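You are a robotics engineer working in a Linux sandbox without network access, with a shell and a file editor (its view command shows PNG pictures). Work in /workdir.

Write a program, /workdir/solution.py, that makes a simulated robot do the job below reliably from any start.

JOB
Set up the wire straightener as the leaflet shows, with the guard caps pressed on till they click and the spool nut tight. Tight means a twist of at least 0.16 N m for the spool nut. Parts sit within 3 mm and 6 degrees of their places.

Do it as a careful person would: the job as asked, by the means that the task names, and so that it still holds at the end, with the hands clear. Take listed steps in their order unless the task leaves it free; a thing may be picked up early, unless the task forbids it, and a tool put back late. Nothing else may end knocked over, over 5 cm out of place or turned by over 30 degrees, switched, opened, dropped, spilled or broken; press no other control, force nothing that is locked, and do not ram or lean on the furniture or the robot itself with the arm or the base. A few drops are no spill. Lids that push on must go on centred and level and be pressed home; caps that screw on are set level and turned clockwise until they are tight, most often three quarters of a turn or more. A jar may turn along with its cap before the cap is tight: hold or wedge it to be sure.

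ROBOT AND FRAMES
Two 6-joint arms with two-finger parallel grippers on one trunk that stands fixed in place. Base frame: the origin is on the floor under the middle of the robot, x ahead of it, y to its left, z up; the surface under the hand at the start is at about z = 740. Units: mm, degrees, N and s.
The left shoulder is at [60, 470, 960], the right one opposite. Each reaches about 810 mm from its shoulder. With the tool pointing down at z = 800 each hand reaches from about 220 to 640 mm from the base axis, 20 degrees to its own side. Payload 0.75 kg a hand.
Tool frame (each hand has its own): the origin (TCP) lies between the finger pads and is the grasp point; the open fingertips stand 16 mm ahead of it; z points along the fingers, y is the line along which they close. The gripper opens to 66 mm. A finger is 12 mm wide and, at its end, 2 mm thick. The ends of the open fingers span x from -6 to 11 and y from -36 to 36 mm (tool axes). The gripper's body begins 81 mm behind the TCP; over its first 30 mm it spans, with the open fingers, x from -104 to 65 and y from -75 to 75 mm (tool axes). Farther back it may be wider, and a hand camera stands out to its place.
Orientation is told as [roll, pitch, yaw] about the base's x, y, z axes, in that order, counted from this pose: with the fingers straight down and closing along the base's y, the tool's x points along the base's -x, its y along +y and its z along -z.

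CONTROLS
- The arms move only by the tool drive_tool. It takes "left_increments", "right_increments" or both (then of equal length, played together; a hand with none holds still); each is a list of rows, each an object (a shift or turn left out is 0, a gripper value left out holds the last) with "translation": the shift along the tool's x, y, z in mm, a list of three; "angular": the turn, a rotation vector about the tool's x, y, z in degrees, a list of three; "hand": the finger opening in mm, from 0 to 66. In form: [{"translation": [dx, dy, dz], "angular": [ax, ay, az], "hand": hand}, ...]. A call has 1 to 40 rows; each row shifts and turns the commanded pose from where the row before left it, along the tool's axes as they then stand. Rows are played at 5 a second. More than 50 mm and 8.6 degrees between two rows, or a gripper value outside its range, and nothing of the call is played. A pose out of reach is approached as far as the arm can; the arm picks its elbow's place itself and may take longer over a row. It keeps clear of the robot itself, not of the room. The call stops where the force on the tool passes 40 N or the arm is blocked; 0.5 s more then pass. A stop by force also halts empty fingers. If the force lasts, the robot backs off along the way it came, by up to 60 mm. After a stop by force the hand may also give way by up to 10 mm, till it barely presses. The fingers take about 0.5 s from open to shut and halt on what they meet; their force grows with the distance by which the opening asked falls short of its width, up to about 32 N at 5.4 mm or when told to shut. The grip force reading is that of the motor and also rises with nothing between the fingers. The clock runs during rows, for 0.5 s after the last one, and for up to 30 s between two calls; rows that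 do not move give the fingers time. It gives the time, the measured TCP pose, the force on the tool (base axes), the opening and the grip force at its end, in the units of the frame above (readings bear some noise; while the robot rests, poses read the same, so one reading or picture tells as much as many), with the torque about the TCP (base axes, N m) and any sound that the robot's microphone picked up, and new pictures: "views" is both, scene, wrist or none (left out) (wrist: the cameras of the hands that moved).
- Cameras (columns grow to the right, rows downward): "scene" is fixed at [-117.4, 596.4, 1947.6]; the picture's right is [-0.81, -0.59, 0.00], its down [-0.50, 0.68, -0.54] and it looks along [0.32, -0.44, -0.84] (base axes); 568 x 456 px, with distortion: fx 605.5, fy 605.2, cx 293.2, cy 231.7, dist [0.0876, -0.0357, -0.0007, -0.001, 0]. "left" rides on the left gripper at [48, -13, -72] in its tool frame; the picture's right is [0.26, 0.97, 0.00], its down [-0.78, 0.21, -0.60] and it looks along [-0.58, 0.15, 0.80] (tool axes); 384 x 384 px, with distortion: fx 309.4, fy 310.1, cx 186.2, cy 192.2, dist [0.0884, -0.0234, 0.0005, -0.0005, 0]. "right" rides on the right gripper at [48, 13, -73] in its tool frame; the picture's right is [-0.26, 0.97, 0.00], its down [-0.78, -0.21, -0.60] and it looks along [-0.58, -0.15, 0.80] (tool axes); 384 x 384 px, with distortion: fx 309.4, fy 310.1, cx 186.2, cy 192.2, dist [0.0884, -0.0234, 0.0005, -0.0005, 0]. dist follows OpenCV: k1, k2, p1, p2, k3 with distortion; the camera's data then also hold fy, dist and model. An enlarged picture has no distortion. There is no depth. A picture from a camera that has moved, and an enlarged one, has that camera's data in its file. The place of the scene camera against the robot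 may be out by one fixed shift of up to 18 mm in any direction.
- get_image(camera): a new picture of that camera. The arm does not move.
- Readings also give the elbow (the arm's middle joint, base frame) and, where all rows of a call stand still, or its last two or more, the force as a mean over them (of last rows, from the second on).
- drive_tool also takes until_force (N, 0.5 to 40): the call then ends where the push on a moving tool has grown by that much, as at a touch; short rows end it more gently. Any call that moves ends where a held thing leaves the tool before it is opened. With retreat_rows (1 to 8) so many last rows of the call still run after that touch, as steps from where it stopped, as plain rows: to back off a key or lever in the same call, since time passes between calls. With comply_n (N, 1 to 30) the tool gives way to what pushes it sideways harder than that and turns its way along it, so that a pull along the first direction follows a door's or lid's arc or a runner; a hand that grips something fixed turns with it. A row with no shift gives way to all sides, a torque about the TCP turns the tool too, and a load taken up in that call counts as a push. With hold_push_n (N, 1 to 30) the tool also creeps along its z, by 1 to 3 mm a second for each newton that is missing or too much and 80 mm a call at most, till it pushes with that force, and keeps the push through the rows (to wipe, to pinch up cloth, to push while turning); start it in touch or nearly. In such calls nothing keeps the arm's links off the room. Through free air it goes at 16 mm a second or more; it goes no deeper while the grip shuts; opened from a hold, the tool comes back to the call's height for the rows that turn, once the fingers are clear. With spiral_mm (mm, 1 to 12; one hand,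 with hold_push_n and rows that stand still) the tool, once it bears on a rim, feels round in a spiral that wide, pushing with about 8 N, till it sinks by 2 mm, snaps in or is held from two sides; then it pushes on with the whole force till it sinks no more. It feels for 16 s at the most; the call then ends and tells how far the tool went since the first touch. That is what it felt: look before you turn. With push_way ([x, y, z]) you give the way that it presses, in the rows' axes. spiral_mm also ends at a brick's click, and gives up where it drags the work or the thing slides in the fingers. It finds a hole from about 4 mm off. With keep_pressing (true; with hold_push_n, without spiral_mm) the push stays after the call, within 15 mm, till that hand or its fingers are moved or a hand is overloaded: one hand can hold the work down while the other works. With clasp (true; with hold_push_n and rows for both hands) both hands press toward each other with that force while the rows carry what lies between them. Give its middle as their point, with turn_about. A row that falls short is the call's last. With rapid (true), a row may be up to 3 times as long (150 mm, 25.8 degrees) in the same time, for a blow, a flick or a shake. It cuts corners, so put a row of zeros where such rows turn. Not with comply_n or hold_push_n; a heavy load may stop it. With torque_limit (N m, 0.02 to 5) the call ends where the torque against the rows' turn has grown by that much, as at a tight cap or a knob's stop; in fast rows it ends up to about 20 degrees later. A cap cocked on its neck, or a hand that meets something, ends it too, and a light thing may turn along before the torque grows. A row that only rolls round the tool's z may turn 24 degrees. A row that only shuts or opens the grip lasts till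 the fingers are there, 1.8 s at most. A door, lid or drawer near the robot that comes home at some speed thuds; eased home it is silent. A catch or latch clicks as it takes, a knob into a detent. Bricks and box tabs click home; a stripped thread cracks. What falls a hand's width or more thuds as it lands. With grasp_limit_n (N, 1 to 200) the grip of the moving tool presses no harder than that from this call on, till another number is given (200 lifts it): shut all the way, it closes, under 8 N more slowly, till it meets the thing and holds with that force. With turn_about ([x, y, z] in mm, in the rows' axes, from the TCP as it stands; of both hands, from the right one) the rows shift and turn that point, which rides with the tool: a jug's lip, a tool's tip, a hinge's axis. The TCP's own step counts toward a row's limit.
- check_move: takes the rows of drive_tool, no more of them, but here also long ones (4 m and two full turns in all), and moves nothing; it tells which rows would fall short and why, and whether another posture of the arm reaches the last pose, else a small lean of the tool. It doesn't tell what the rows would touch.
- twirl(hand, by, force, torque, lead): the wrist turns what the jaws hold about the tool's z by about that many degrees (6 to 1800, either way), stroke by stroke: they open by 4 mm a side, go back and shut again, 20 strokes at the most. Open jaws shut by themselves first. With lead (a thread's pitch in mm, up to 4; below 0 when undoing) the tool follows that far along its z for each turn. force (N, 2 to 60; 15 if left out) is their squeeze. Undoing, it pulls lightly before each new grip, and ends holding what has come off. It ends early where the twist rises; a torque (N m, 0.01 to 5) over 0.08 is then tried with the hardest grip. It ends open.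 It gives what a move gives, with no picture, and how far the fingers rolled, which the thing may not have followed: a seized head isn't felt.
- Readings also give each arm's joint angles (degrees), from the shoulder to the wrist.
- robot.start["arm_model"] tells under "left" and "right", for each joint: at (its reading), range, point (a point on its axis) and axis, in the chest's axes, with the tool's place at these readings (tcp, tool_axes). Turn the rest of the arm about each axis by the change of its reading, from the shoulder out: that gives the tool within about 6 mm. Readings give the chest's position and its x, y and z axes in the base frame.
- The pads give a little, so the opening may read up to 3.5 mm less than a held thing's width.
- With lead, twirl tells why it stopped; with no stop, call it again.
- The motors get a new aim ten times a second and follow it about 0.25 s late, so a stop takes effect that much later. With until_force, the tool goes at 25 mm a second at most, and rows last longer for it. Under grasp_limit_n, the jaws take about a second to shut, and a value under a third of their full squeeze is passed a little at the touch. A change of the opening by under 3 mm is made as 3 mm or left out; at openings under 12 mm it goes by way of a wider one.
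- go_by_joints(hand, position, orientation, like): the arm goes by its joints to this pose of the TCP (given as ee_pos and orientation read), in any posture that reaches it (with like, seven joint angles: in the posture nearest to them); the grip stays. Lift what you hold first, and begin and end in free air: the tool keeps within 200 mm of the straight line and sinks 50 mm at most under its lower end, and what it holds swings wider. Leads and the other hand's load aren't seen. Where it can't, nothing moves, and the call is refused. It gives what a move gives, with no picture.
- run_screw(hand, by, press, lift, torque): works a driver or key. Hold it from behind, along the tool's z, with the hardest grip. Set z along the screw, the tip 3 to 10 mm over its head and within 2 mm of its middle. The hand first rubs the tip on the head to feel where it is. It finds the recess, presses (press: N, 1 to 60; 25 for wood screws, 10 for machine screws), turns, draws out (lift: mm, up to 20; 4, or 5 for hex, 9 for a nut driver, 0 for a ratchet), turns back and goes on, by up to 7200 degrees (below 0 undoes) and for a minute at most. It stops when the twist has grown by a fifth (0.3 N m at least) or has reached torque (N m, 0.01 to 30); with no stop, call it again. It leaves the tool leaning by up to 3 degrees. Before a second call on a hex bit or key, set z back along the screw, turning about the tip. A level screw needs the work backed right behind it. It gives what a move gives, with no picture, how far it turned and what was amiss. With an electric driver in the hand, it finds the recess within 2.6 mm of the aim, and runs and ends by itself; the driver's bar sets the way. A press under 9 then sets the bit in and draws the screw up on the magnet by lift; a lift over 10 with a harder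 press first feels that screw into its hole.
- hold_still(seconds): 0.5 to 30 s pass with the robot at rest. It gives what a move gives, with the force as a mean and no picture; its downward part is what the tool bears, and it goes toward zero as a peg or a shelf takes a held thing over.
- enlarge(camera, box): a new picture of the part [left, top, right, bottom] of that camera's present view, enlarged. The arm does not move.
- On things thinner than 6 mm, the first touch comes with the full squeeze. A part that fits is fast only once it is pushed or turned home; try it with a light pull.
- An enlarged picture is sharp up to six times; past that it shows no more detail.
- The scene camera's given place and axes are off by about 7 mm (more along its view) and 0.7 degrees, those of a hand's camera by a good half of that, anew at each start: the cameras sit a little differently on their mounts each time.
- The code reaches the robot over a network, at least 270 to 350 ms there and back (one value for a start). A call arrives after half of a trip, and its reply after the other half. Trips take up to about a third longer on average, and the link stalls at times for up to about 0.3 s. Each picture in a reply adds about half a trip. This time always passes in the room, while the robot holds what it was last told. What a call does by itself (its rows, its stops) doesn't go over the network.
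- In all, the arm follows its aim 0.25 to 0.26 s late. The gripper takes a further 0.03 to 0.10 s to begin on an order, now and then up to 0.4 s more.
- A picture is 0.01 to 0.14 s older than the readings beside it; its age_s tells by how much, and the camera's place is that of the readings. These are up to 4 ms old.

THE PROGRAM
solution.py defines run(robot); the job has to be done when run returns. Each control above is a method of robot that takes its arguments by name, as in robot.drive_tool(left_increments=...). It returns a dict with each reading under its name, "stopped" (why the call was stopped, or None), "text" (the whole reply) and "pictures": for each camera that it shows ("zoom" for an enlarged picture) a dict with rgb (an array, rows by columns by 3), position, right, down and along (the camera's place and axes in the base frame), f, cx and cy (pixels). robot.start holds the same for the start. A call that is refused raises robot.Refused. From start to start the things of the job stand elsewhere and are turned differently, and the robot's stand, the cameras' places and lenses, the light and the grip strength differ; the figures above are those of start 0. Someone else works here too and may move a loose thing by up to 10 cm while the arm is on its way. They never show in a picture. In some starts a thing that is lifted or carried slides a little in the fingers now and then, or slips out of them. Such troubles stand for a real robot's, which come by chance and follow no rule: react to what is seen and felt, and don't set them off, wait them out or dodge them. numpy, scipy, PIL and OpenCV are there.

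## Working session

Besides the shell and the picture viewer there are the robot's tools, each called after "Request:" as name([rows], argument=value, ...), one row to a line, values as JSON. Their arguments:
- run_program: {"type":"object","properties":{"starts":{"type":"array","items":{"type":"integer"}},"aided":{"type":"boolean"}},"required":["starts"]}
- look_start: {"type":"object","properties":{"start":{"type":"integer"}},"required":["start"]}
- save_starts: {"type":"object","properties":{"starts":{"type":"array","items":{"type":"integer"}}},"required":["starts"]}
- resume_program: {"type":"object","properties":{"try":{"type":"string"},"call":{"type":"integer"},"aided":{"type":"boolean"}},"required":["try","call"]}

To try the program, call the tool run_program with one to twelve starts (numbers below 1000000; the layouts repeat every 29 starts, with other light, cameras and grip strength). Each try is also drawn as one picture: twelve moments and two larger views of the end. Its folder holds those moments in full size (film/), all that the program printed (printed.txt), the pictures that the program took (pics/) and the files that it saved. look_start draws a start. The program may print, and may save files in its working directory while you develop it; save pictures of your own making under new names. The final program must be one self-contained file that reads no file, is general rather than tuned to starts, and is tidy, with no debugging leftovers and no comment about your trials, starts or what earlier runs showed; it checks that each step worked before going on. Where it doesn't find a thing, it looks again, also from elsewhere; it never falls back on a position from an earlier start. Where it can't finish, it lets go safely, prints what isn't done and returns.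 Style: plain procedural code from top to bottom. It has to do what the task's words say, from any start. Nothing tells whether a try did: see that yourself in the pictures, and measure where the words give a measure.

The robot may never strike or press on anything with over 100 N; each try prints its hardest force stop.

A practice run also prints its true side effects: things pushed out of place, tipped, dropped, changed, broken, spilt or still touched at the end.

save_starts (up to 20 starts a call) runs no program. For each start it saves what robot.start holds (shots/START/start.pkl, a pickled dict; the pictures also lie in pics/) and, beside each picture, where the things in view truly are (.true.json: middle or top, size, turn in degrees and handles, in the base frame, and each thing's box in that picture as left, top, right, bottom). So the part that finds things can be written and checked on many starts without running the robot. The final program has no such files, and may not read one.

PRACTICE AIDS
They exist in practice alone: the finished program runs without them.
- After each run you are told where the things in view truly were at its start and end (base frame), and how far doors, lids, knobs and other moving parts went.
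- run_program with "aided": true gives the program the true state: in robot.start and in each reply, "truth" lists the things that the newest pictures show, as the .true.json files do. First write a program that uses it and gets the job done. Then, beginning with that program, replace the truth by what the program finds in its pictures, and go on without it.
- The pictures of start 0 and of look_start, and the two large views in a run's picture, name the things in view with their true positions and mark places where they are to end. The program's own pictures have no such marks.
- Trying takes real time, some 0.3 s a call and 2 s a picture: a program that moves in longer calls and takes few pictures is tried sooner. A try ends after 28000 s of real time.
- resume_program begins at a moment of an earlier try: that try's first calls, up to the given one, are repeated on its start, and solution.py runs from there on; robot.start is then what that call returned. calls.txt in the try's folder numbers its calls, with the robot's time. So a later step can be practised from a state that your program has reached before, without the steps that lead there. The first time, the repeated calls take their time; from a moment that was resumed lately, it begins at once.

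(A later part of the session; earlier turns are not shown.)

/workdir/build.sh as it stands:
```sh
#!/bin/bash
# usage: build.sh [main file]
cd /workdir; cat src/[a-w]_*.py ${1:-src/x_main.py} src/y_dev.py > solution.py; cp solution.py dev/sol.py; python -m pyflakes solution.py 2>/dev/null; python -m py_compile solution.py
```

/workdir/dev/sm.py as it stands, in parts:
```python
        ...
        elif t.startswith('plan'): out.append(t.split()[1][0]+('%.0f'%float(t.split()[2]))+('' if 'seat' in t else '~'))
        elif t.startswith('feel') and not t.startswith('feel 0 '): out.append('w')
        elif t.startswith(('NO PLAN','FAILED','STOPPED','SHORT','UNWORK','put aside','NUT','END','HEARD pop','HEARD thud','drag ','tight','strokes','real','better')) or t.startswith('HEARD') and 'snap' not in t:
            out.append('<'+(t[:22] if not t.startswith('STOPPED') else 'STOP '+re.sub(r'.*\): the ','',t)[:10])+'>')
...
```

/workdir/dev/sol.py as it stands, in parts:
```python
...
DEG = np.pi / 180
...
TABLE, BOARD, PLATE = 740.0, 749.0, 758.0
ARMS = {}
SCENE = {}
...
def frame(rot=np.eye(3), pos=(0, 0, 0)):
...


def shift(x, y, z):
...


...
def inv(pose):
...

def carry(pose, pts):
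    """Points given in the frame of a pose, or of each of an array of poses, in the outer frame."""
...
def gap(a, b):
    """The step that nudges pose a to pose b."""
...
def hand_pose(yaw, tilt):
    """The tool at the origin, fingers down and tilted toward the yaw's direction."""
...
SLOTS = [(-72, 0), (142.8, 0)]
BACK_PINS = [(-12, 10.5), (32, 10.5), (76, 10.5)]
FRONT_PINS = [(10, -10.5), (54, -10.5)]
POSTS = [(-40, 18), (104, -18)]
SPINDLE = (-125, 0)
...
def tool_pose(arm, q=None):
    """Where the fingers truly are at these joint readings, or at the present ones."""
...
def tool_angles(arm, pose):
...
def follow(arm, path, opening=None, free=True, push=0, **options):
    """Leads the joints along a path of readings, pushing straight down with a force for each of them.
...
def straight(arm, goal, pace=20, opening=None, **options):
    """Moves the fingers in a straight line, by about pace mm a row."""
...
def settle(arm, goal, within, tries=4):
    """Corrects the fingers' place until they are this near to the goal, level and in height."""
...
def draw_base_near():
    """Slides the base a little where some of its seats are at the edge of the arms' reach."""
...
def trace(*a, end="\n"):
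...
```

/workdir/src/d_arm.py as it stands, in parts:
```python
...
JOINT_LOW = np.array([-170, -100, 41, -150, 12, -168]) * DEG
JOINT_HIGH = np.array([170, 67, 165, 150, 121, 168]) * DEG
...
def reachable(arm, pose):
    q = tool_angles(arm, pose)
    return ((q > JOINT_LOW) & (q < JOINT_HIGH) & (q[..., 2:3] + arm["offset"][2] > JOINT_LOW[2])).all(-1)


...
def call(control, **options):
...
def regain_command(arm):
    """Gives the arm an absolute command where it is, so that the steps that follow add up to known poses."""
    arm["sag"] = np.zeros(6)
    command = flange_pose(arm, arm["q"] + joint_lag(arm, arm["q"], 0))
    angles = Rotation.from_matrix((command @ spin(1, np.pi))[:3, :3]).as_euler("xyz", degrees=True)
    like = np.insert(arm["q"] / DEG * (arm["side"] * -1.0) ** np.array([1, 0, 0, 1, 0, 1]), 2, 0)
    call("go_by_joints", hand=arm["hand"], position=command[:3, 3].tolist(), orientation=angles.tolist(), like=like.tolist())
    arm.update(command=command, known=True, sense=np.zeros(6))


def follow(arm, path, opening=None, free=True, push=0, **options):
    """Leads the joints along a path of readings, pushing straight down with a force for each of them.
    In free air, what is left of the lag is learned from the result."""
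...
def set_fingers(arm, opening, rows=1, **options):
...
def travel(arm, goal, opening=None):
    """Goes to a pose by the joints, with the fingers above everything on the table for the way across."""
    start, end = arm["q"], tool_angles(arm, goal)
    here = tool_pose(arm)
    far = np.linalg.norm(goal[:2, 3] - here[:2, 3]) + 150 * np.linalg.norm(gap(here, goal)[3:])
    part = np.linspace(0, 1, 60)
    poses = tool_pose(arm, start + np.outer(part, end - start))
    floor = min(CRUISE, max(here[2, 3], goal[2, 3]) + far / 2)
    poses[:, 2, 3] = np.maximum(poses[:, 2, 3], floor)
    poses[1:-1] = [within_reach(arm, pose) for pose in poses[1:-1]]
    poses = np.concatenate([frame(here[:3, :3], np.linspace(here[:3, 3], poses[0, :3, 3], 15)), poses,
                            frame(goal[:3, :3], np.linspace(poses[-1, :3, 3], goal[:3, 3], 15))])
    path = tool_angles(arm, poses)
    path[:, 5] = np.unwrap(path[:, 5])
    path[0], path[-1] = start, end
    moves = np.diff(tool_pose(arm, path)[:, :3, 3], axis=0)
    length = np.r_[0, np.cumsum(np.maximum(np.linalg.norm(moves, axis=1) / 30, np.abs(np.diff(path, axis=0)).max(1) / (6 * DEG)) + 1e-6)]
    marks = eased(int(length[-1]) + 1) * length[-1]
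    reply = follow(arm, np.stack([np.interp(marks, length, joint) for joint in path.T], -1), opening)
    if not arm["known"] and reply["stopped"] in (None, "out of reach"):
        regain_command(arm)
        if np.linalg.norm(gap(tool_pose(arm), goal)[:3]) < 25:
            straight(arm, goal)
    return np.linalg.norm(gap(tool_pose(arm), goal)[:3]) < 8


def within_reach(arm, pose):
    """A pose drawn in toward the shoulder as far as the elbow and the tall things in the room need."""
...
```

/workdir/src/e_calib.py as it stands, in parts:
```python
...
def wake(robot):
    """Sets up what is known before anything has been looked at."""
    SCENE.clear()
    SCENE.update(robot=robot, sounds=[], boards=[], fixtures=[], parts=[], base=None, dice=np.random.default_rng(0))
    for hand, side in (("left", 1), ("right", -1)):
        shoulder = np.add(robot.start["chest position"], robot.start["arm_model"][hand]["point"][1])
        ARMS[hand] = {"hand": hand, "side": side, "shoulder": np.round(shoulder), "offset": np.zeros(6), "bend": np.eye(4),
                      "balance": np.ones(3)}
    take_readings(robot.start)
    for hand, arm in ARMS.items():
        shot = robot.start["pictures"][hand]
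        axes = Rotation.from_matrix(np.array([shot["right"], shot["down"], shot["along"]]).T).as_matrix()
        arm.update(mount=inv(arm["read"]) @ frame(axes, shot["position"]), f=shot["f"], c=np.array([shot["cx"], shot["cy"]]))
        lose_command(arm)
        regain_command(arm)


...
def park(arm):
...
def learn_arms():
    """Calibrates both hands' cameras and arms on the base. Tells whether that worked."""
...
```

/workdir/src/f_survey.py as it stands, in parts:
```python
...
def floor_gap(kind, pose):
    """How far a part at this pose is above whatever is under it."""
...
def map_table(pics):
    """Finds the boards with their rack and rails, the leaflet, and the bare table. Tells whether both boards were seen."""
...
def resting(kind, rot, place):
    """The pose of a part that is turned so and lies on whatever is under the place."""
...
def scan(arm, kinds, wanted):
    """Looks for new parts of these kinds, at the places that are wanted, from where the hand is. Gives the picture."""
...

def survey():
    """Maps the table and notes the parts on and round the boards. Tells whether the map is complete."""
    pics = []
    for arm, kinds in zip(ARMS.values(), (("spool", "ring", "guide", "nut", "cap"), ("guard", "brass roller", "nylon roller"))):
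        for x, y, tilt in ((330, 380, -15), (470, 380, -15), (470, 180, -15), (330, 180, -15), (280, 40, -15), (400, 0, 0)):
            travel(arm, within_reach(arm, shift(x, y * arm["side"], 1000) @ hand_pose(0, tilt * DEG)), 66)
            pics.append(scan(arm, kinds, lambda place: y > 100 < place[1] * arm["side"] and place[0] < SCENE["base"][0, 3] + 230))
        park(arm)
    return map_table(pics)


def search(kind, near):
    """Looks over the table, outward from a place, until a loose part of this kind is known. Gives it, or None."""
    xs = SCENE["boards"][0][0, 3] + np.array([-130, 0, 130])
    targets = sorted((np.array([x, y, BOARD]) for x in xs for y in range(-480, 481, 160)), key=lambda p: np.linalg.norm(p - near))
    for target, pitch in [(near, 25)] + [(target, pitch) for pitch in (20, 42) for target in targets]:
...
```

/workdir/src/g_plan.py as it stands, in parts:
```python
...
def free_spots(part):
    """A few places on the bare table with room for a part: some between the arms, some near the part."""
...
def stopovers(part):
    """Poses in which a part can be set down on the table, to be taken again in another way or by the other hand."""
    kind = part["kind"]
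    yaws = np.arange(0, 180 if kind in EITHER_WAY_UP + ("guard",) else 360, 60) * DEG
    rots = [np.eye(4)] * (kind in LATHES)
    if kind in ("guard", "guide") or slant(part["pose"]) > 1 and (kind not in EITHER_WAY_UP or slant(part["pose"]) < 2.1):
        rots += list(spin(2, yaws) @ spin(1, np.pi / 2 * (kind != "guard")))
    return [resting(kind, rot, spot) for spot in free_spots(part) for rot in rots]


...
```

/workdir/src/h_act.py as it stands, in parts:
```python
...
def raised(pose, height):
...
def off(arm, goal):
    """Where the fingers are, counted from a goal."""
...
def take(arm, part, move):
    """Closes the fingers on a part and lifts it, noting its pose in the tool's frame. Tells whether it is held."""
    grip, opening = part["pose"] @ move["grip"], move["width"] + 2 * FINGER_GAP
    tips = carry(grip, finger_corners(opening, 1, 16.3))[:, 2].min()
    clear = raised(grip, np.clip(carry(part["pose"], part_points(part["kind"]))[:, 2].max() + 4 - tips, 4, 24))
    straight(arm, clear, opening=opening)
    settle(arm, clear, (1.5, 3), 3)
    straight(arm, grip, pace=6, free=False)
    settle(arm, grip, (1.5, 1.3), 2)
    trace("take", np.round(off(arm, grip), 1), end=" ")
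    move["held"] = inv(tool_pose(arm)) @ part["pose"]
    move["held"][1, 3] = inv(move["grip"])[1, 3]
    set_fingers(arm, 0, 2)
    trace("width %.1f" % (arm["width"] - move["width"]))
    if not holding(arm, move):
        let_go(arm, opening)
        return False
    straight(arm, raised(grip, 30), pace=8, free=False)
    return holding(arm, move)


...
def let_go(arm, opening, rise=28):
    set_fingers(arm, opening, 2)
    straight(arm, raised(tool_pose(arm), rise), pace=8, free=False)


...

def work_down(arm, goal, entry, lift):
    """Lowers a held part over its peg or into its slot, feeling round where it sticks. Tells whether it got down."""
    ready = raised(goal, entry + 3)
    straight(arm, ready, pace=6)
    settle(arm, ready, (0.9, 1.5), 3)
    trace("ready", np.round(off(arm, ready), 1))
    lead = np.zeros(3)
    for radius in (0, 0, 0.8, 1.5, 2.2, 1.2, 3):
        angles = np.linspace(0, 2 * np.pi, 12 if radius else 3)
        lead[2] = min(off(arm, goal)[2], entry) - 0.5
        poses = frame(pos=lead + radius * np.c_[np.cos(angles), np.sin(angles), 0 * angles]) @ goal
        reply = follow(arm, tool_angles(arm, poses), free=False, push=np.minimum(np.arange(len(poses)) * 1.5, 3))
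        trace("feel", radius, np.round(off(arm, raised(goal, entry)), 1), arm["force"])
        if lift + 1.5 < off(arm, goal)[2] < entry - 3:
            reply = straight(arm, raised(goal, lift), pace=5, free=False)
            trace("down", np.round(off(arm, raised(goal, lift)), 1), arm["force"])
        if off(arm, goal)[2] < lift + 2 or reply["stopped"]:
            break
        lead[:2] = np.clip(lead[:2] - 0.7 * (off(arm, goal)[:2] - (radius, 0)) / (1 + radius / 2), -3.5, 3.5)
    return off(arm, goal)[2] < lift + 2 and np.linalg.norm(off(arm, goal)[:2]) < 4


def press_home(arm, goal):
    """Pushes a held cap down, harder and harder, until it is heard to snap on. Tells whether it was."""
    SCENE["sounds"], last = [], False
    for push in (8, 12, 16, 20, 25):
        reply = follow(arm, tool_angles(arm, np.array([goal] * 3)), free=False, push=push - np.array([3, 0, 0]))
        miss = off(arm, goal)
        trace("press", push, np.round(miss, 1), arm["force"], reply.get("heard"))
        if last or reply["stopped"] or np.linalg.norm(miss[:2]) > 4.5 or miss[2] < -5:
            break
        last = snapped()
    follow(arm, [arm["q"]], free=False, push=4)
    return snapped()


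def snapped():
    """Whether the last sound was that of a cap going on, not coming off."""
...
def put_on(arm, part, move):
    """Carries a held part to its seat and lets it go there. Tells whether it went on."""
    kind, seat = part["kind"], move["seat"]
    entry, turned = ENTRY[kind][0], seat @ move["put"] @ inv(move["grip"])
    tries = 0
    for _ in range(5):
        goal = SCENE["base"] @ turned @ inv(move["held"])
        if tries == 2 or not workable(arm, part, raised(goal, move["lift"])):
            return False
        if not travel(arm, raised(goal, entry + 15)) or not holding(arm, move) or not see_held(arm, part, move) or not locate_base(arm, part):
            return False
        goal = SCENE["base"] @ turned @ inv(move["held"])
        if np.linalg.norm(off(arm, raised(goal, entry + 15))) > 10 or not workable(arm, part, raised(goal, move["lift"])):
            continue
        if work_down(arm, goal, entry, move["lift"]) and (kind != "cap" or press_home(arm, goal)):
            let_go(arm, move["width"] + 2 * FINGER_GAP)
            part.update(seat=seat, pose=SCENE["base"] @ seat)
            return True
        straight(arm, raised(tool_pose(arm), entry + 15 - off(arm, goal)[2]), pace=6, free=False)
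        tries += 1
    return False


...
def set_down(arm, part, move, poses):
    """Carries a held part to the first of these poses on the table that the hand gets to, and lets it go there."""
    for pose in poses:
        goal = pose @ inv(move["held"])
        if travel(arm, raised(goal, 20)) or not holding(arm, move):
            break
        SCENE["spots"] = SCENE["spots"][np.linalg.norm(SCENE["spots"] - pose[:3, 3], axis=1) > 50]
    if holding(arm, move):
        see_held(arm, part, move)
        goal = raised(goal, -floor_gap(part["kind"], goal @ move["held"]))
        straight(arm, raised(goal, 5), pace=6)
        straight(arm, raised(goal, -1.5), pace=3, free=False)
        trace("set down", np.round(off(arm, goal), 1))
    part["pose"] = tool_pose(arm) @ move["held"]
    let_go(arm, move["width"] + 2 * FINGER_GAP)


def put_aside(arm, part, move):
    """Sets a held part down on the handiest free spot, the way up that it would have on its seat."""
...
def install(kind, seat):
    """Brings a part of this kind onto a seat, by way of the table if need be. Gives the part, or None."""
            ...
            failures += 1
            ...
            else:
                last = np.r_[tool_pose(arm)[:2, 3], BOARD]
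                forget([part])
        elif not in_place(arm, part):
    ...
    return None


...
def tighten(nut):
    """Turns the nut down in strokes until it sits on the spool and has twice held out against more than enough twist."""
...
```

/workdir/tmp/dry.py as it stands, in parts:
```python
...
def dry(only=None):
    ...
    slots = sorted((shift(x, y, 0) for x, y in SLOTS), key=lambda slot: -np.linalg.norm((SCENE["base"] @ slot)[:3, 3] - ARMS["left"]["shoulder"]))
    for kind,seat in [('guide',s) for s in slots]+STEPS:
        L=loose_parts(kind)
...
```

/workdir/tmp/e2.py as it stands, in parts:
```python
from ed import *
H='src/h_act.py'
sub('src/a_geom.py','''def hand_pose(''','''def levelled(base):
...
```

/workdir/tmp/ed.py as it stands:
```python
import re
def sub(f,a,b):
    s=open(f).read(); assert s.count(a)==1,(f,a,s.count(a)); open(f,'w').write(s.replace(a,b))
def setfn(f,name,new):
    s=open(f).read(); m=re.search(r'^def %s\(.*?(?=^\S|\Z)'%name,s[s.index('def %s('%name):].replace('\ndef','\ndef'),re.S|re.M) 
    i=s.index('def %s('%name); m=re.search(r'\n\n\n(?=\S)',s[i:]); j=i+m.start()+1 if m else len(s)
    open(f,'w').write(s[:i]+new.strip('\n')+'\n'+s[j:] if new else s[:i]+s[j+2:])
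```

```bash
cd /workdir; cat > tmp/e1.py <<'E'
from ed import *
f='src/h_act.py'
setfn(f,'work_down','''
def feel_in(arm, goal, entry, lift, patience):
    """Lowers a held part over its peg or into its slot, circling where it sticks. Tells whether it got down.
    It gives up after as many rounds as its patience, unless the part has begun to go in."""
    ready = raised(goal, entry + 3)
    straight(arm, ready, pace=6)
    settle(arm, ready, (0.9, 1.5), 3)
    trace("ready", np.round(off(arm, ready), 1))
    lead = np.zeros(3)
    for rounds, radius in enumerate((0, 0, 0.8, 1.5, 2.2, 1.2, 3), 1):
        angles = np.linspace(0, 2 * np.pi, 12 if radius else 3)
        lead[2] = min(off(arm, goal)[2], entry) - 0.5
        poses = frame(pos=lead + radius * np.c_[np.cos(angles), np.sin(angles), 0 * angles]) @ goal
        reply = follow(arm, tool_angles(arm, poses), free=False, push=np.minimum(np.arange(len(poses)) * 1.5, 3))
        trace("feel", radius, np.round(off(arm, raised(goal, entry)), 1), arm["force"])
        if lift + 1.5 < off(arm, goal)[2] < entry - 3:
            reply = straight(arm, raised(goal, lift), pace=5, free=False)
            trace("down", np.round(off(arm, raised(goal, lift)), 1), arm["force"])
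        height = off(arm, goal)[2]
        if height < lift + 2 or reply["stopped"] or rounds >= patience and height > entry - 1.2:
            break
        lead[:2] = np.clip(lead[:2] - 0.7 * (off(arm, goal)[:2] - (radius, 0)) / (1 + radius / 2), -3.5, 3.5)
    return off(arm, goal)[2] < lift + 2 and np.linalg.norm(off(arm, goal)[:2]) < 4


def work_down(arm, goal, entry, lift):
    """Feels for the way in at the goal, then at spots round it. Tells whether the held part got down."""
    for k, spot in enumerate(((0, 0), (0, 1.8), (0, -1.8), (1.6, 0), (-1.6, 0), (1.4, 2.6), (-1.4, 2.6), (-1.4, -2.6), (1.4, -2.6))):
        if feel_in(arm, shift(*SCENE["base"][:3, :2] @ spot) @ goal, entry, lift, 3 if k else 4):
            return True
        if off(arm, goal)[2] < entry - 4 or arm["width"] < 3:
            break
        straight(arm, raised(tool_pose(arm), entry + 3 - off(arm, goal)[2]), pace=6, free=False)
    return False
''')
sub(f,'''    SCENE["sounds"], last = [], False
''','''    SCENE["sounds"], last, goal = [], False, shift(*off(arm, goal) * (1, 1, 0)) @ goal
''')
E
./py tmp/e1.py; ./build.sh; sed -n '/^\[311 /,/^\[382 /p' runs/017_start37/trace.txt | cut -c1-170;  sed -n '/^\[347 /,/^\[387 /p' runs/017_start38/trace.txt | cut -c1-170; sed -n '/^\[284 /,/^\[325 /p' runs/017_start52/trace.txt | cut -c1-170
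```

```text
[311 614] ===== cap [104.  -18.   46.2]
[313 618] examine 97 cap 1.15 [-2.  -3.   1.3] 2 gap -2.3
[313 618] plan left 12.4 tilt 32 > 30 lift 3 seat
[317 625] take [-2.5 -1.1 -0.1] [318 626] width -1.5
[322 642] held 98 0.84 [ 0.1 -0.  -0.1] [ 1.8 -0.3  1.1]
[323 642] base 99 0.85 105 [ 0.6  2.   3.7 -0.  -0.5  0.2]
[324 645] ready [ 0.4  0.2 -0.8]
[325 646] feel 0 [-0.6  1.3 -6. ] [ 2.6 -4.3  3.2]
[326 648] press 8 [-0.8  0.8 -3. ] [-4.9  9.2  9.2] None
[327 649] press 12 [-1.   1.1 -2.7] [ 14.3 -24.2   0.3] None
[328 651] press 16 [-1.3  1.7 -3. ] [ 11.2 -18.8   2.2] None
[329 652] press 20 [-1.8  2.2 -3.2] [ 16.6 -28.8   6.4] None
[330 654] STOPPED drive_tool stopped in row 3 (left hand): the force on the tool passed its limit at 40 N (the readings
[330 654] press 25 [-1.5  2.1 -2.3] [0.  1.  0.3] None
[336 660] held 100 0.82 [0.3 0.3 0.3] [-2.4 -1.2 -1.4]
[337 660] base 101 0.81 89 [-1.2  0.1 -1.4 -0.2  0.3 -0. ]
[338 662] ready [-0.2 -0.7  0.8]
[339 664] feel 0 [-2.1  1.4 -6.2] [ 4.9 -8.   3.6]
[340 666] press 8 [-1.6  0.8 -1.5] [-2.2  2.8 10.7] None
[341 667] press 12 [-1.7  0.8 -1.6] [ 4.4 -6.  13.6] None
[342 668] press 16 [-1.9  1.1 -1.6] [-0.8  2.9 14.8] None
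[343 670] press 20 [-2.1  1.3 -1.5] [ 18.1 -31.4  13.5] None
[344 672] STOPPED drive_tool stopped in row 3 (left hand): the force on the tool passed its limit at 40 N (the readings
[344 672] press 25 [-2.   1.3 -1.3] [-1.6  2.5  0.9] None
[346 674] put aside 3.07949577988055
[349 683] SHORT w 1 (row 1: the arm would meet the robot's body; short by 6.0 mm and 1.0 degrees)
[350 683] held 102 0.77 [ 1.   0.2 -0.7] [-1.3 -1.4 -0.8]
[351 685] SHORT w 2 (row 2: the arm would meet the robot's body; short by 5.0 mm and 0.0 degrees)
[352 686] SHORT w 4 (row 4: the arm would meet the robot's body; short by 3.0 mm and 0.0 degrees)
[352 686] set down [ 2.9 -8.1 25.2]
[359 702] examine 103 cap 1.11 [ -0.7  -6.7 -26.8] 1 gap -1.7
[361 706] examine 104 cap 1.07 [0.1 0.2 0.1] 0 gap -1.4
[361 706] plan right 6.9 tilt 12 > 12 lift 3 seat
[365 713] take [-0.8  0.2  3.4] [366 715] width -1.3
[369 720] held 105 0.78 [ 0.3 -0.2  0.7] [ 1.4 -1.3 -0.3]
[370 720] base 106 0.86 183 [-0.5  0.3 -1.8  0.6 -0.1  0. ]
[374 726] ready [2.  0.2 1.5]
[375 727] feel 0 [-0.1 -0.7 -2.5] [3.1 1.8 5. ]
[376 729] feel 0 [-0.  -0.9 -5.4] [2.1 1.7 4.4]
[377 730] down [ 0.5 -0.6 -0.3] [ 1.5 -0.7  3. ]
[378 731] HEARD snap
[378 731] press 8 [ 0.6 -0.8  0.7] [ 7.   6.4 14.3] snap
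[379 733] press 12 [ 0.5 -0.9  0.6] [-2.4 -3.4 14. ] None
[382 736] ===== ring [-125.    0.    5.]
[347 637] placed 99 0.85 [-0.4  0.   0.1  0.8 -0.1  0. ]
[347 637] ===== cap [-40.   18.   46.2]
[350 645] examine 100 cap 0.92 [1.7 0.9 1.3] 2 gap -0.2
[350 645] plan left 8.1 tilt 14 > 12 lift 3 seat
[355 654] take [ 1.2 -0.1  1.1] [356 655] width -1.2
[358 661] put aside 1.5746654354271323
[360 664] held 101 0.78 [-0.6  0.3 -0.2] [-1.2  1.2  0.3]
[362 668] set down [-0.6 -0.2 -0.9]
[366 673] examine 102 cap 0.94 [-0.9  0.1 -0.5] 0 gap -1.3
[366 673] plan left 7.7 tilt 18 > 18 lift 3 seat
[371 683] take [1.4 0.1 1. ] [372 685] width -0.9
[375 689] held 103 0.78 [0.2 0.3 0.7] [ 0.1  0.6 -0. ]
[376 689] base 104 0.71 157 [-0.3 -0.8  0.5  0.1 -0.1 -0.1]
[380 695] ready [ 0.2  1.3 -2.6]
[381 696] feel 0 [-0.1  0.2 -3.1] [  8.1 -12.9  -1. ]
[382 697] down [ 0.3  0.5 -0.4] [-5.1  8.1  3.8]
[383 699] HEARD snap
[383 699] press 8 [ 0.9  0.5 -1. ] [ 0.2 -0.3 11. ] snap
[384 700] press 12 [ 0.7  0.6 -1. ] [  9.9 -13.5   6.4] None
[387 705] ===== cap [104.  -18.   46.2]
[284 543] placed 91 0.87 [ 0.5  0.2  0.1 -0.1  0.5  0.3]
[284 543] ===== cap [-40.   18.   46.2]
[287 554] examine 92 cap 0.85 [-2.4 -0.8  3.8] 89 gap -1.2
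[287 554] plan left 22.3 tilt 35 > 53 lift 3 seat
[291 567] take [-0.3  0.3 -0.7] [292 568] width -1.3
[295 578] held 93 0.59 [-0.2  0.2  2.3] [ -1.3 -29.6  -2.9]
[296 578] base 94 0.70 85 [-0.8 -0.6 -2.  -0.2 -0.3 -0.2]
[296 578] UNWORKABLE [-32.  68.  62. -98.  70. -46.] [-17.58]
[296 578] put aside inf
[298 586] held 95 0.70 [-0.5  0.1  1.4] [-0.1 -2.4 -0.1]
[300 590] set down [-0.6  0.7 -0.9]
[304 600] examine 96 cap 0.92 [-5.5  1.2 -1.1] 2 gap -1.3
[304 600] plan left 10.6 tilt 17 > 18 lift 3 seat
[306 606] take [ 0.1  0.3 -0.5] [307 608] width -1.4
[310 613] held 97 0.76 [0.2 0.2 1.4] [-0.2  0.5  0.1]
[311 613] base 98 0.74 135 [0.9 0.8 2.9 0.  0.3 0.3]
[315 620] ready [-0.1 -0.8  1.1]
[316 621] feel 0 [-0.6 -0.6 -1.9] [-10.7  11.8   4.1]
[317 623] feel 0 [ 0.8  0.1 -3. ] [-3.6  3.4  3.5]
[318 624] down [ 1.  -0.2  2.2] [ 0.3 -0.3  4.2]
[319 627] feel 0.8 [ 0.8  0.1 -6.1] [-10.5  10.7  -1.9]
[320 629] press 8 [ 1.1  0.1 -0.4] [ 8.6 -9.8 11. ] None
[321 630] HEARD snap
[321 630] press 12 [ 1.3 -0.3 -0.9] [ 20.4 -23.1   6.7] snap
[322 632] press 16 [ 1.2 -0.2 -0.9] [ 7.7 -9.7  4.1] None
[325 636] ===== cap [104.  -18.   46.2]
```

```bash
cd /workdir; cat tmp/t1.py; ./py tmp/t1.py 017_start38 355 356 357 358 359;  ./py tmp/t6.py 017_start38 357 358 | cut -c1-300; ./py tmp/t1.py 017_start37 325 326 327 328 329 330 339 340 341 342 343 344
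```

```text
from ol import *
D=load(sys.argv[1])
for n in map(int,sys.argv[2:]):
    c,o,r,a=D['log'][n-1]
    h=[k for k in o if 'increments' in k]; h=h[0].split('_')[0] if h else o.get('hand',o.get('camera'))
    t=r['text']; import re
    extra=[l for l in t.split('\n') if not re.match(r'(left|right|chest|clock)',l)]
    print(n,c,h,len(o.get(h+'_increments',[])),'pos',r.get(h+'_ee_pos'),'cmd',np.round(a[h]['command'][:3,3],1),'q',np.round(np.array(a[h]['q'])/DEG),r.get(h+'_joint angles'),'F',r.get(h+'_wrist_force'),'sag',np.round(a[h]['sag']/DEG,1),[e[:260] for e in extra])
355 drive_tool left 1 pos [433.0, 340.6, 772.1] cmd [433.2 338.  771.9] q [-17.  23. 123. -13.  19.  31.] [17.1, 23.1, 0.0, 122.8, 12.7, 18.9, -30.7] F [2.7, 0.1, 4.5] sag [-0.1  0.1  0.3 -0.6 -0.5  0.5] []
356 drive_tool left 2 pos [432.5, 340.7, 771.7] cmd [433.2 338.  771.9] q [-17.  23. 123. -13.  19.  31.] [17.1, 23.2, 0.0, 122.9, 12.7, 18.8, -30.7] F [0.9, -0.2, 4.6] sag [-0.1  0.2  0.3 -0.9 -0.5  0.7] []
357 drive_tool left 4 pos [429.6, 338.5, 801.9] cmd [437.8 335.4 812.8] q [-17.  18. 123. -11.  24.  29.] [17.2, 18.1, 0.0, 122.8, 11.3, 24.2, -29.1] F [0.3, -0.6, -8.7] sag [-0.1  0.2  0.3 -0.9 -0.5  0.7] []
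358 drive_tool left 17 pos [404.5, -46.7, 836.7] cmd [408.3 -49.6 846.7] q [-56.  54.  47.  -1.  65.  -3.] [55.9, 54.3, 0.0, 46.4, 1.4, 65.4, 2.7] F [-10.7, 16.5, 0.9] sag [-0.1  0.2  0.3 -0.9 -0.5  0.7] []
359 drive_tool left 9 pos [463.9, 41.7, 786.2] cmd [465.4  40.2 788.6] q [-48.  50.  65.   4.  50. -19.] [47.6, 50.0, 0.0, 65.3, -3.4, 50.4, 18.8] F [2.1, -3.3, 2.8] sag [ 0.1 -0.2  0.3 -0.3 -0.7  0.3] []
357 drive_tool 4 {} 657.0 [429.6, 338.5, 801.9] [0.7, -16.0, -36.6] [0.3, -0.6, -8.7] [0.03, -0.29, 0.0] 16.8 None []
358 drive_tool 17 {} 661.4 [404.5, -46.7, 836.7] [-2.1, -13.8, -52.4] [-10.7, 16.5, 0.9] [0.19, 0.19, 0.02] 16.8 None []
325 drive_tool left 3 pos [404.2, -106.3, 822.1] cmd [ 404.  -106.5  826.3] q [-60.  55.  53.   6.  40. 161.] [60.3, 55.0, 0.0, 53.0, -6.3, 40.1, -161.2] F [2.6, -4.3, 3.2] sag [ 0.  -0.   0.2  0.1 -0.2 -0.2] []
326 drive_tool left 3 pos [404.0, -106.8, 815.1] cmd [ 400.9 -103.2  806.5] q [-60.  56.  53.   6.  40. 161.] [60.4, 55.9, 0.0, 52.6, -6.5, 39.8, -160.5] F [-4.9, 9.2, 9.2] sag [ 0.  -0.   0.2  0.1 -0.2 -0.2] []
327 drive_tool left 3 pos [403.8, -106.5, 815.4] cmd [ 400.  -102.9  818. ] q [-60.  56.  53.   6.  40. 161.] [60.4, 55.8, 0.0, 52.6, -6.3, 40.0, -160.7] F [14.3, -24.2, 0.3] sag [ 0.  -0.   0.2  0.1 -0.2 -0.2] []
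328 drive_tool left 3 pos [403.5, -105.9, 815.1] cmd [396.7 -98.5 807.2] q [-60.  56.  53.   6.  40. 161.] [60.3, 55.7, 0.0, 52.8, -5.9, 40.1, -161.1] F [11.2, -18.8, 2.2] sag [ 0.  -0.   0.2  0.1 -0.2 -0.2] []
329 drive_tool left 3 pos [403.0, -105.4, 814.9] cmd [393.4 -94.9 797.8] q [-60.  56.  53.   6.  41. 161.] [60.3, 55.7, 0.0, 52.8, -5.8, 40.3, -160.9] F [16.6, -28.8, 6.4] sag [ 0.  -0.   0.2  0.1 -0.2 -0.2] []
330 drive_tool left 3 pos [403.3, -105.5, 815.8] cmd [389.3 -89.1 785.1] q [-60.  55.  53.   5.  40. 161.] [60.2, 55.5, 0.0, 53.1, -5.5, 39.8, -161.1] F [0.0, 1.0, 0.3] sag [ 0.  -0.   0.2  0.1 -0.2 -0.2] ['stops so far: 1, the hardest at 40 N', 'stopped in row 3 (left hand): the force on the tool passed its limit at 40 N (the readings are from after the stop); the commanded pose is now the measured one']
339 drive_tool left 3 pos [402.1, -105.0, 819.9] cmd [ 402.3 -105.6  824.5] q [-61.  55.  54.  10.  40. 159.] [61.2, 54.7, 0.0, 54.0, -10.0, 39.7, -159.2] F [4.9, -8.0, 3.6] sag [ 0.  -0.1  0.2 -0.1 -0.1  0.2] ['stops so far: 1, the hardest at 40 N']
340 drive_tool left 3 pos [402.6, -105.7, 814.6] cmd [ 399.  -102.4  804.8] q [-61.  55.  54.  10.  39. 158.] [61.2, 55.3, 0.0, 54.0, -10.2, 38.9, -158.5] F [-2.2, 2.8, 10.7] sag [ 0.  -0.1  0.2 -0.1 -0.1  0.2] ['stops so far: 1, the hardest at 40 N']
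341 drive_tool left 3 pos [402.5, -105.7, 814.5] cmd [395.2 -98.3 794.3] q [-61.  55.  54.  10.  39. 158.] [61.1, 55.4, 0.0, 53.8, -10.0, 39.1, -158.3] F [4.4, -6.0, 13.6] sag [ 0.  -0.1  0.2 -0.1 -0.1  0.2] ['stops so far: 1, the hardest at 40 N']
342 drive_tool left 3 pos [402.3, -105.4, 814.5] cmd [391.7 -93.8 784. ] q [-61.  56.  53.   9.  40. 158.] [61.1, 55.5, 0.0, 53.4, -9.6, 39.7, -158.3] F [-0.8, 2.9, 14.8] sag [ 0.  -0.1  0.2 -0.1 -0.1  0.2] ['stops so far: 1, the hardest at 40 N']
343 drive_tool left 3 pos [402.1, -105.2, 814.6] cmd [388.3 -89.5 780.5] q [-61.  55.  54.   9.  40. 158.] [61.0, 55.4, 0.0, 53.7, -9.3, 39.5, -158.3] F [18.1, -31.4, 13.5] sag [ 0.  -0.1  0.2 -0.1 -0.1  0.2] ['stops so far: 1, the hardest at 40 N']
344 drive_tool left 3 pos [402.3, -105.2, 814.8] cmd [383.3 -82.9 765.3] q [-61.  55.  54.   9.  39. 158.] [60.9, 55.3, 0.0, 53.8, -8.7, 39.2, -158.5] F [-1.6, 2.5, 0.9] sag [ 0.  -0.1  0.2 -0.1 -0.1  0.2] ['stops so far: 2, the hardest at 40 N', 'stopped in row 3 (left hand): the force on the tool passed its limit at 40 N (the readings are from after the stop); the commanded pose is now the measured one']
```

```bash
cd /workdir; cat > tmp/e1.py <<'E'
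from ed import *
f='src/h_act.py'
setfn(f,'press_home','''
def press_home(arm):
    """Pushes a held cap down on its post, harder and harder, until it is heard to snap on. Tells whether it was."""
    SCENE["sounds"], last, start = [], False, tool_pose(arm)
    for push in (8, 12, 16, 20, 25):
        goal = raised(start, off(arm, start)[2] - 2.5)
        reply = follow(arm, tool_angles(arm, np.array([goal] * 3)), free=False, push=push - np.array([4, 1, 1]))
        miss = off(arm, start)
        trace("press", push, np.round(miss, 1), arm["force"], reply.get("heard"))
        if last or reply["stopped"] or np.linalg.norm(miss[:2]) > 4.5 or miss[2] < -10:
            break
        last = snapped()
    follow(arm, [arm["q"]], free=False, push=4)
    return snapped()
''')
sub(f,'press_home(arm, goal))','press_home(arm))')
sub(f,'''    set_fingers(arm, 0, 2)
    trace("width''','''    set_fingers(arm, 0, 2)
    SCENE["load"] = arm, part, move
    trace("width''')
sub(f,'''    set_fingers(arm, opening, 2)
    straight(arm, raised(tool_pose(arm), rise)''','''    set_fingers(arm, opening, 2)
    SCENE["load"] = None
    straight(arm, raised(tool_pose(arm), rise)''')
sub(f,'''        goal = raised(goal, -floor_gap(part["kind"], goal @ move["held"]))
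''','''        above = floor_gap(part["kind"], goal @ move["held"])
        goal = raised(goal, -above * (above < 8))
''')
sub(f,'''                last = np.r_[tool_pose(arm)[:2, 3], BOARD]
''','''                last, SCENE["load"] = np.r_[tool_pose(arm)[:2, 3], BOARD], None
''')
sub('src/e_calib.py','base=None, dice','base=None, load=None, dice')
f='src/d_arm.py'
sub(f,'''    return ((q > JOINT_LOW) & (q < JOINT_HIGH) & (q[..., 2:3] + arm["offset"][2] > JOINT_LOW[2])).all(-1)''',
'''    clear_of_trunk = q[..., 0] * arm["side"] > -67 * DEG
    return ((q > JOINT_LOW) & (q < JOINT_HIGH)).all(-1) & (q[..., 2] + arm["offset"][2] > JOINT_LOW[2]) & clear_of_trunk''')
sub(f,'''    call("go_by_joints", hand=arm["hand"], position=command[:3, 3].tolist(), orientation=angles.tolist(), like=like.tolist())
''','''    try:
        call("go_by_joints", hand=arm["hand"], position=command[:3, 3].tolist(), orientation=angles.tolist(), like=like.tolist())
    except SCENE["robot"].Refused:
        trace("REFUSED")
        return
''')
sub(f,'''    if not arm["known"] and reply["stopped"] in (None, "out of reach"):
        regain_command(arm)
        if np.linalg.norm(gap(tool_pose(arm), goal)[:3]) < 25:
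            straight(arm, goal)
''','''    if reply["stopped"] in (None, "out of reach"):
        if not arm["known"]:
            regain_command(arm)
        if 6 < np.linalg.norm(gap(tool_pose(arm), goal)[:3]) < 25:
            straight(arm, goal)
''')
f='src/f_survey.py'
setfn(f,'survey','''
def survey():
    """Maps the table and notes the parts on and round the boards. Tells whether the map is complete."""
    pics = []
    for more in ((0, 0, 0), (50, 60, 40)):
        for arm, kinds in zip(ARMS.values(), (("spool", "ring", "guide", "nut", "cap"), ("guard", "brass roller", "nylon roller"))):
            for x, y, tilt in ((330, 380, -15), (470, 380, -15), (470, 180, -15), (330, 180, -15), (280, 40, -15), (400, 0, 0)):
                place = np.add((x, y, 1000), more) * (1, arm["side"], 1)
                travel(arm, within_reach(arm, shift(*place) @ hand_pose(0, tilt * DEG)), 66)
                pics.append(scan(arm, kinds, lambda spot: y > 100 < spot[1] * arm["side"] and spot[0] < SCENE["base"][0, 3] + 230))
            park(arm)
        if map_table(pics):
            return True
    return False
''')
f='src/g_plan.py'
sub(f,'''    return [resting(kind, rot, spot) for spot in free_spots(part) for rot in rots]''','''    on_rails = kind == "guard" and np.linalg.norm(carry(inv(SCENE["boards"][1]), part["pose"][:3, 3]) - (80, 0, 15)) < 10
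    nearer = [shift(*-25 * SCENE["boards"][1][:3, 0]) @ part["pose"]] * int(on_rails)
    return nearer + [resting(kind, rot, spot) for spot in free_spots(part) for rot in rots]''')
f='src/h_act.py'
s=open(f).read(); i=s.index('\n\nSTEPS = '); open(f,'w').write(s[:i].rstrip('\n')+'\n')
open('src/x_main.py','w').write('''

# ---------------------------------------------------------------- the job

STEPS = ([("guide", shift(x, y, 0)) for x, y in SLOTS]
         + [("brass roller", shift(x, y, 21.8)) for x, y in BACK_PINS] + [("nylon roller", shift(x, y, 21.8)) for x, y in FRONT_PINS]
         + [("guard", shift(32, 0, 35.2))] + [("cap", shift(x, y, 46.2)) for x, y in POSTS]
         + [(kind, shift(*SPINDLE, z)) for kind, z in (("ring", 5), ("spool", 27), ("nut", 52))])


def assemble(robot, steps):
    """Does the leaflet's steps in order and strikes each off the list once it is done. Tells whether the nut ended tight."""
    wake(robot)
    if not learn_arms() or not survey():
        print("The base or the boards with the parts were not found.")
        return False
    draw_base_near()
    # The farther slot comes first: the nearer one may be needed to pass its guide from hand to hand.
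    steps[:2] = sorted(steps[:2], key=lambda step: -np.linalg.norm((SCENE["base"] @ step[1])[:3, 3] - ARMS["left"]["shoulder"]))
    while steps:
        trace("=====", steps[0][0], steps[0][1][:3, 3])
        part = install(*steps[0])
        if part is None:
            trace("FAILED")
            return False
        del steps[0]
    return tighten(part)


def withdraw():
    """Sets down what a hand still holds and takes both hands out of the way."""
    if SCENE["load"]:
        put_aside(*SCENE["load"])
    for arm in ARMS.values():
        park(arm)


def run(robot):
    steps, tight = list(STEPS), False
    try:
        tight = assemble(robot, steps)
    except robot.Refused as refusal:
        print("Stopped by a refused command:", refusal)
    try:
        withdraw()
    except robot.Refused as refusal:
        print("The hands could not be withdrawn:", refusal)
    undone = [kind + " not fitted" for kind, _ in steps] + ["spool nut not tight"] * (not tight)
    trace("END", undone)
    print("Not done: " + ", ".join(undone) + "." if undone else "The wire straightener is set up.")
''')
sub('tmp/dry.py',"[('guide',s) for s in slots]+STEPS","[('guide',s) for s in slots]+STEPS[2:]")
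E
./py tmp/e1.py; ./build.sh; OMP_NUM_THREADS=1 ./py tmp/dry.py 3 4 6 17
```

```text
Traceback (most recent call last):
  File "/workdir/tmp/dry.py", line 36, in <module>
    setup(s); print(s,'%.1f'%reach_cost(SCENE['base']),dry(('guard','guide')),flush=True)
                             ~~~~~~~~~~^^^^^^^^^^^^^^^
  File "/workdir/dev/sol.py", line 1588, in reach_cost
    beyond = [(nearest([(x, y, HAND)], ARMS.values()) - 600) / 50 for x, y in SLOTS + POSTS + [SPINDLE]]
               ~~~~~~~^^^^^^^^^^^^^^^^^^^^^^^^^^^^^^^
  File "/workdir/dev/sol.py", line 1584, in nearest
    return np.min([np.linalg.norm(carry(bases, pts) - arm["shoulder"], axis=2).min(1) for arm in arms], 0)
                   ~~~~~~~~~~~~~~^^^^^^^^^^^^^^^^^^^^^^^^^^^^^^^^^^^^^^^^^^^^^
numpy.exceptions.AxisError: axis 2 is out of bounds for array of dimension 2
```

```bash
cd /workdir; sed -i "s/reach_cost(SCENE\['base'\])/reach_cost(SCENE['base'][None])[0]/" tmp/dry.py; OMP_NUM_THREADS=1 ./py tmp/dry.py 3 4 6 17; sed -i "s/elif t.startswith('feel') and not t.startswith('feel 0 '): out.append('w')/elif t.startswith('feel') and not t.startswith('feel 0 '): out.append('w')\n        elif t.startswith('ready'): out.append('.')/; s/'better'))/'better','REFUSED'))/" dev/sm.py
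```

```text
3 60.7 gui: l23(18>18) r15(48>48) | gui: l7(18>18) | gua: FAIL
4 25.7 gui: l18(24>24) r10(42>42) | gui: l8(24>24) | gua: FAIL
6 1.3 gui: l33(54>36) r17(42>48) | gui: l7(24>24) | gua: r13(21>21)
17 70.3 gui: FAIL | gui: l12(30>30) | gua: r31(21>21) r17(36>36)
```

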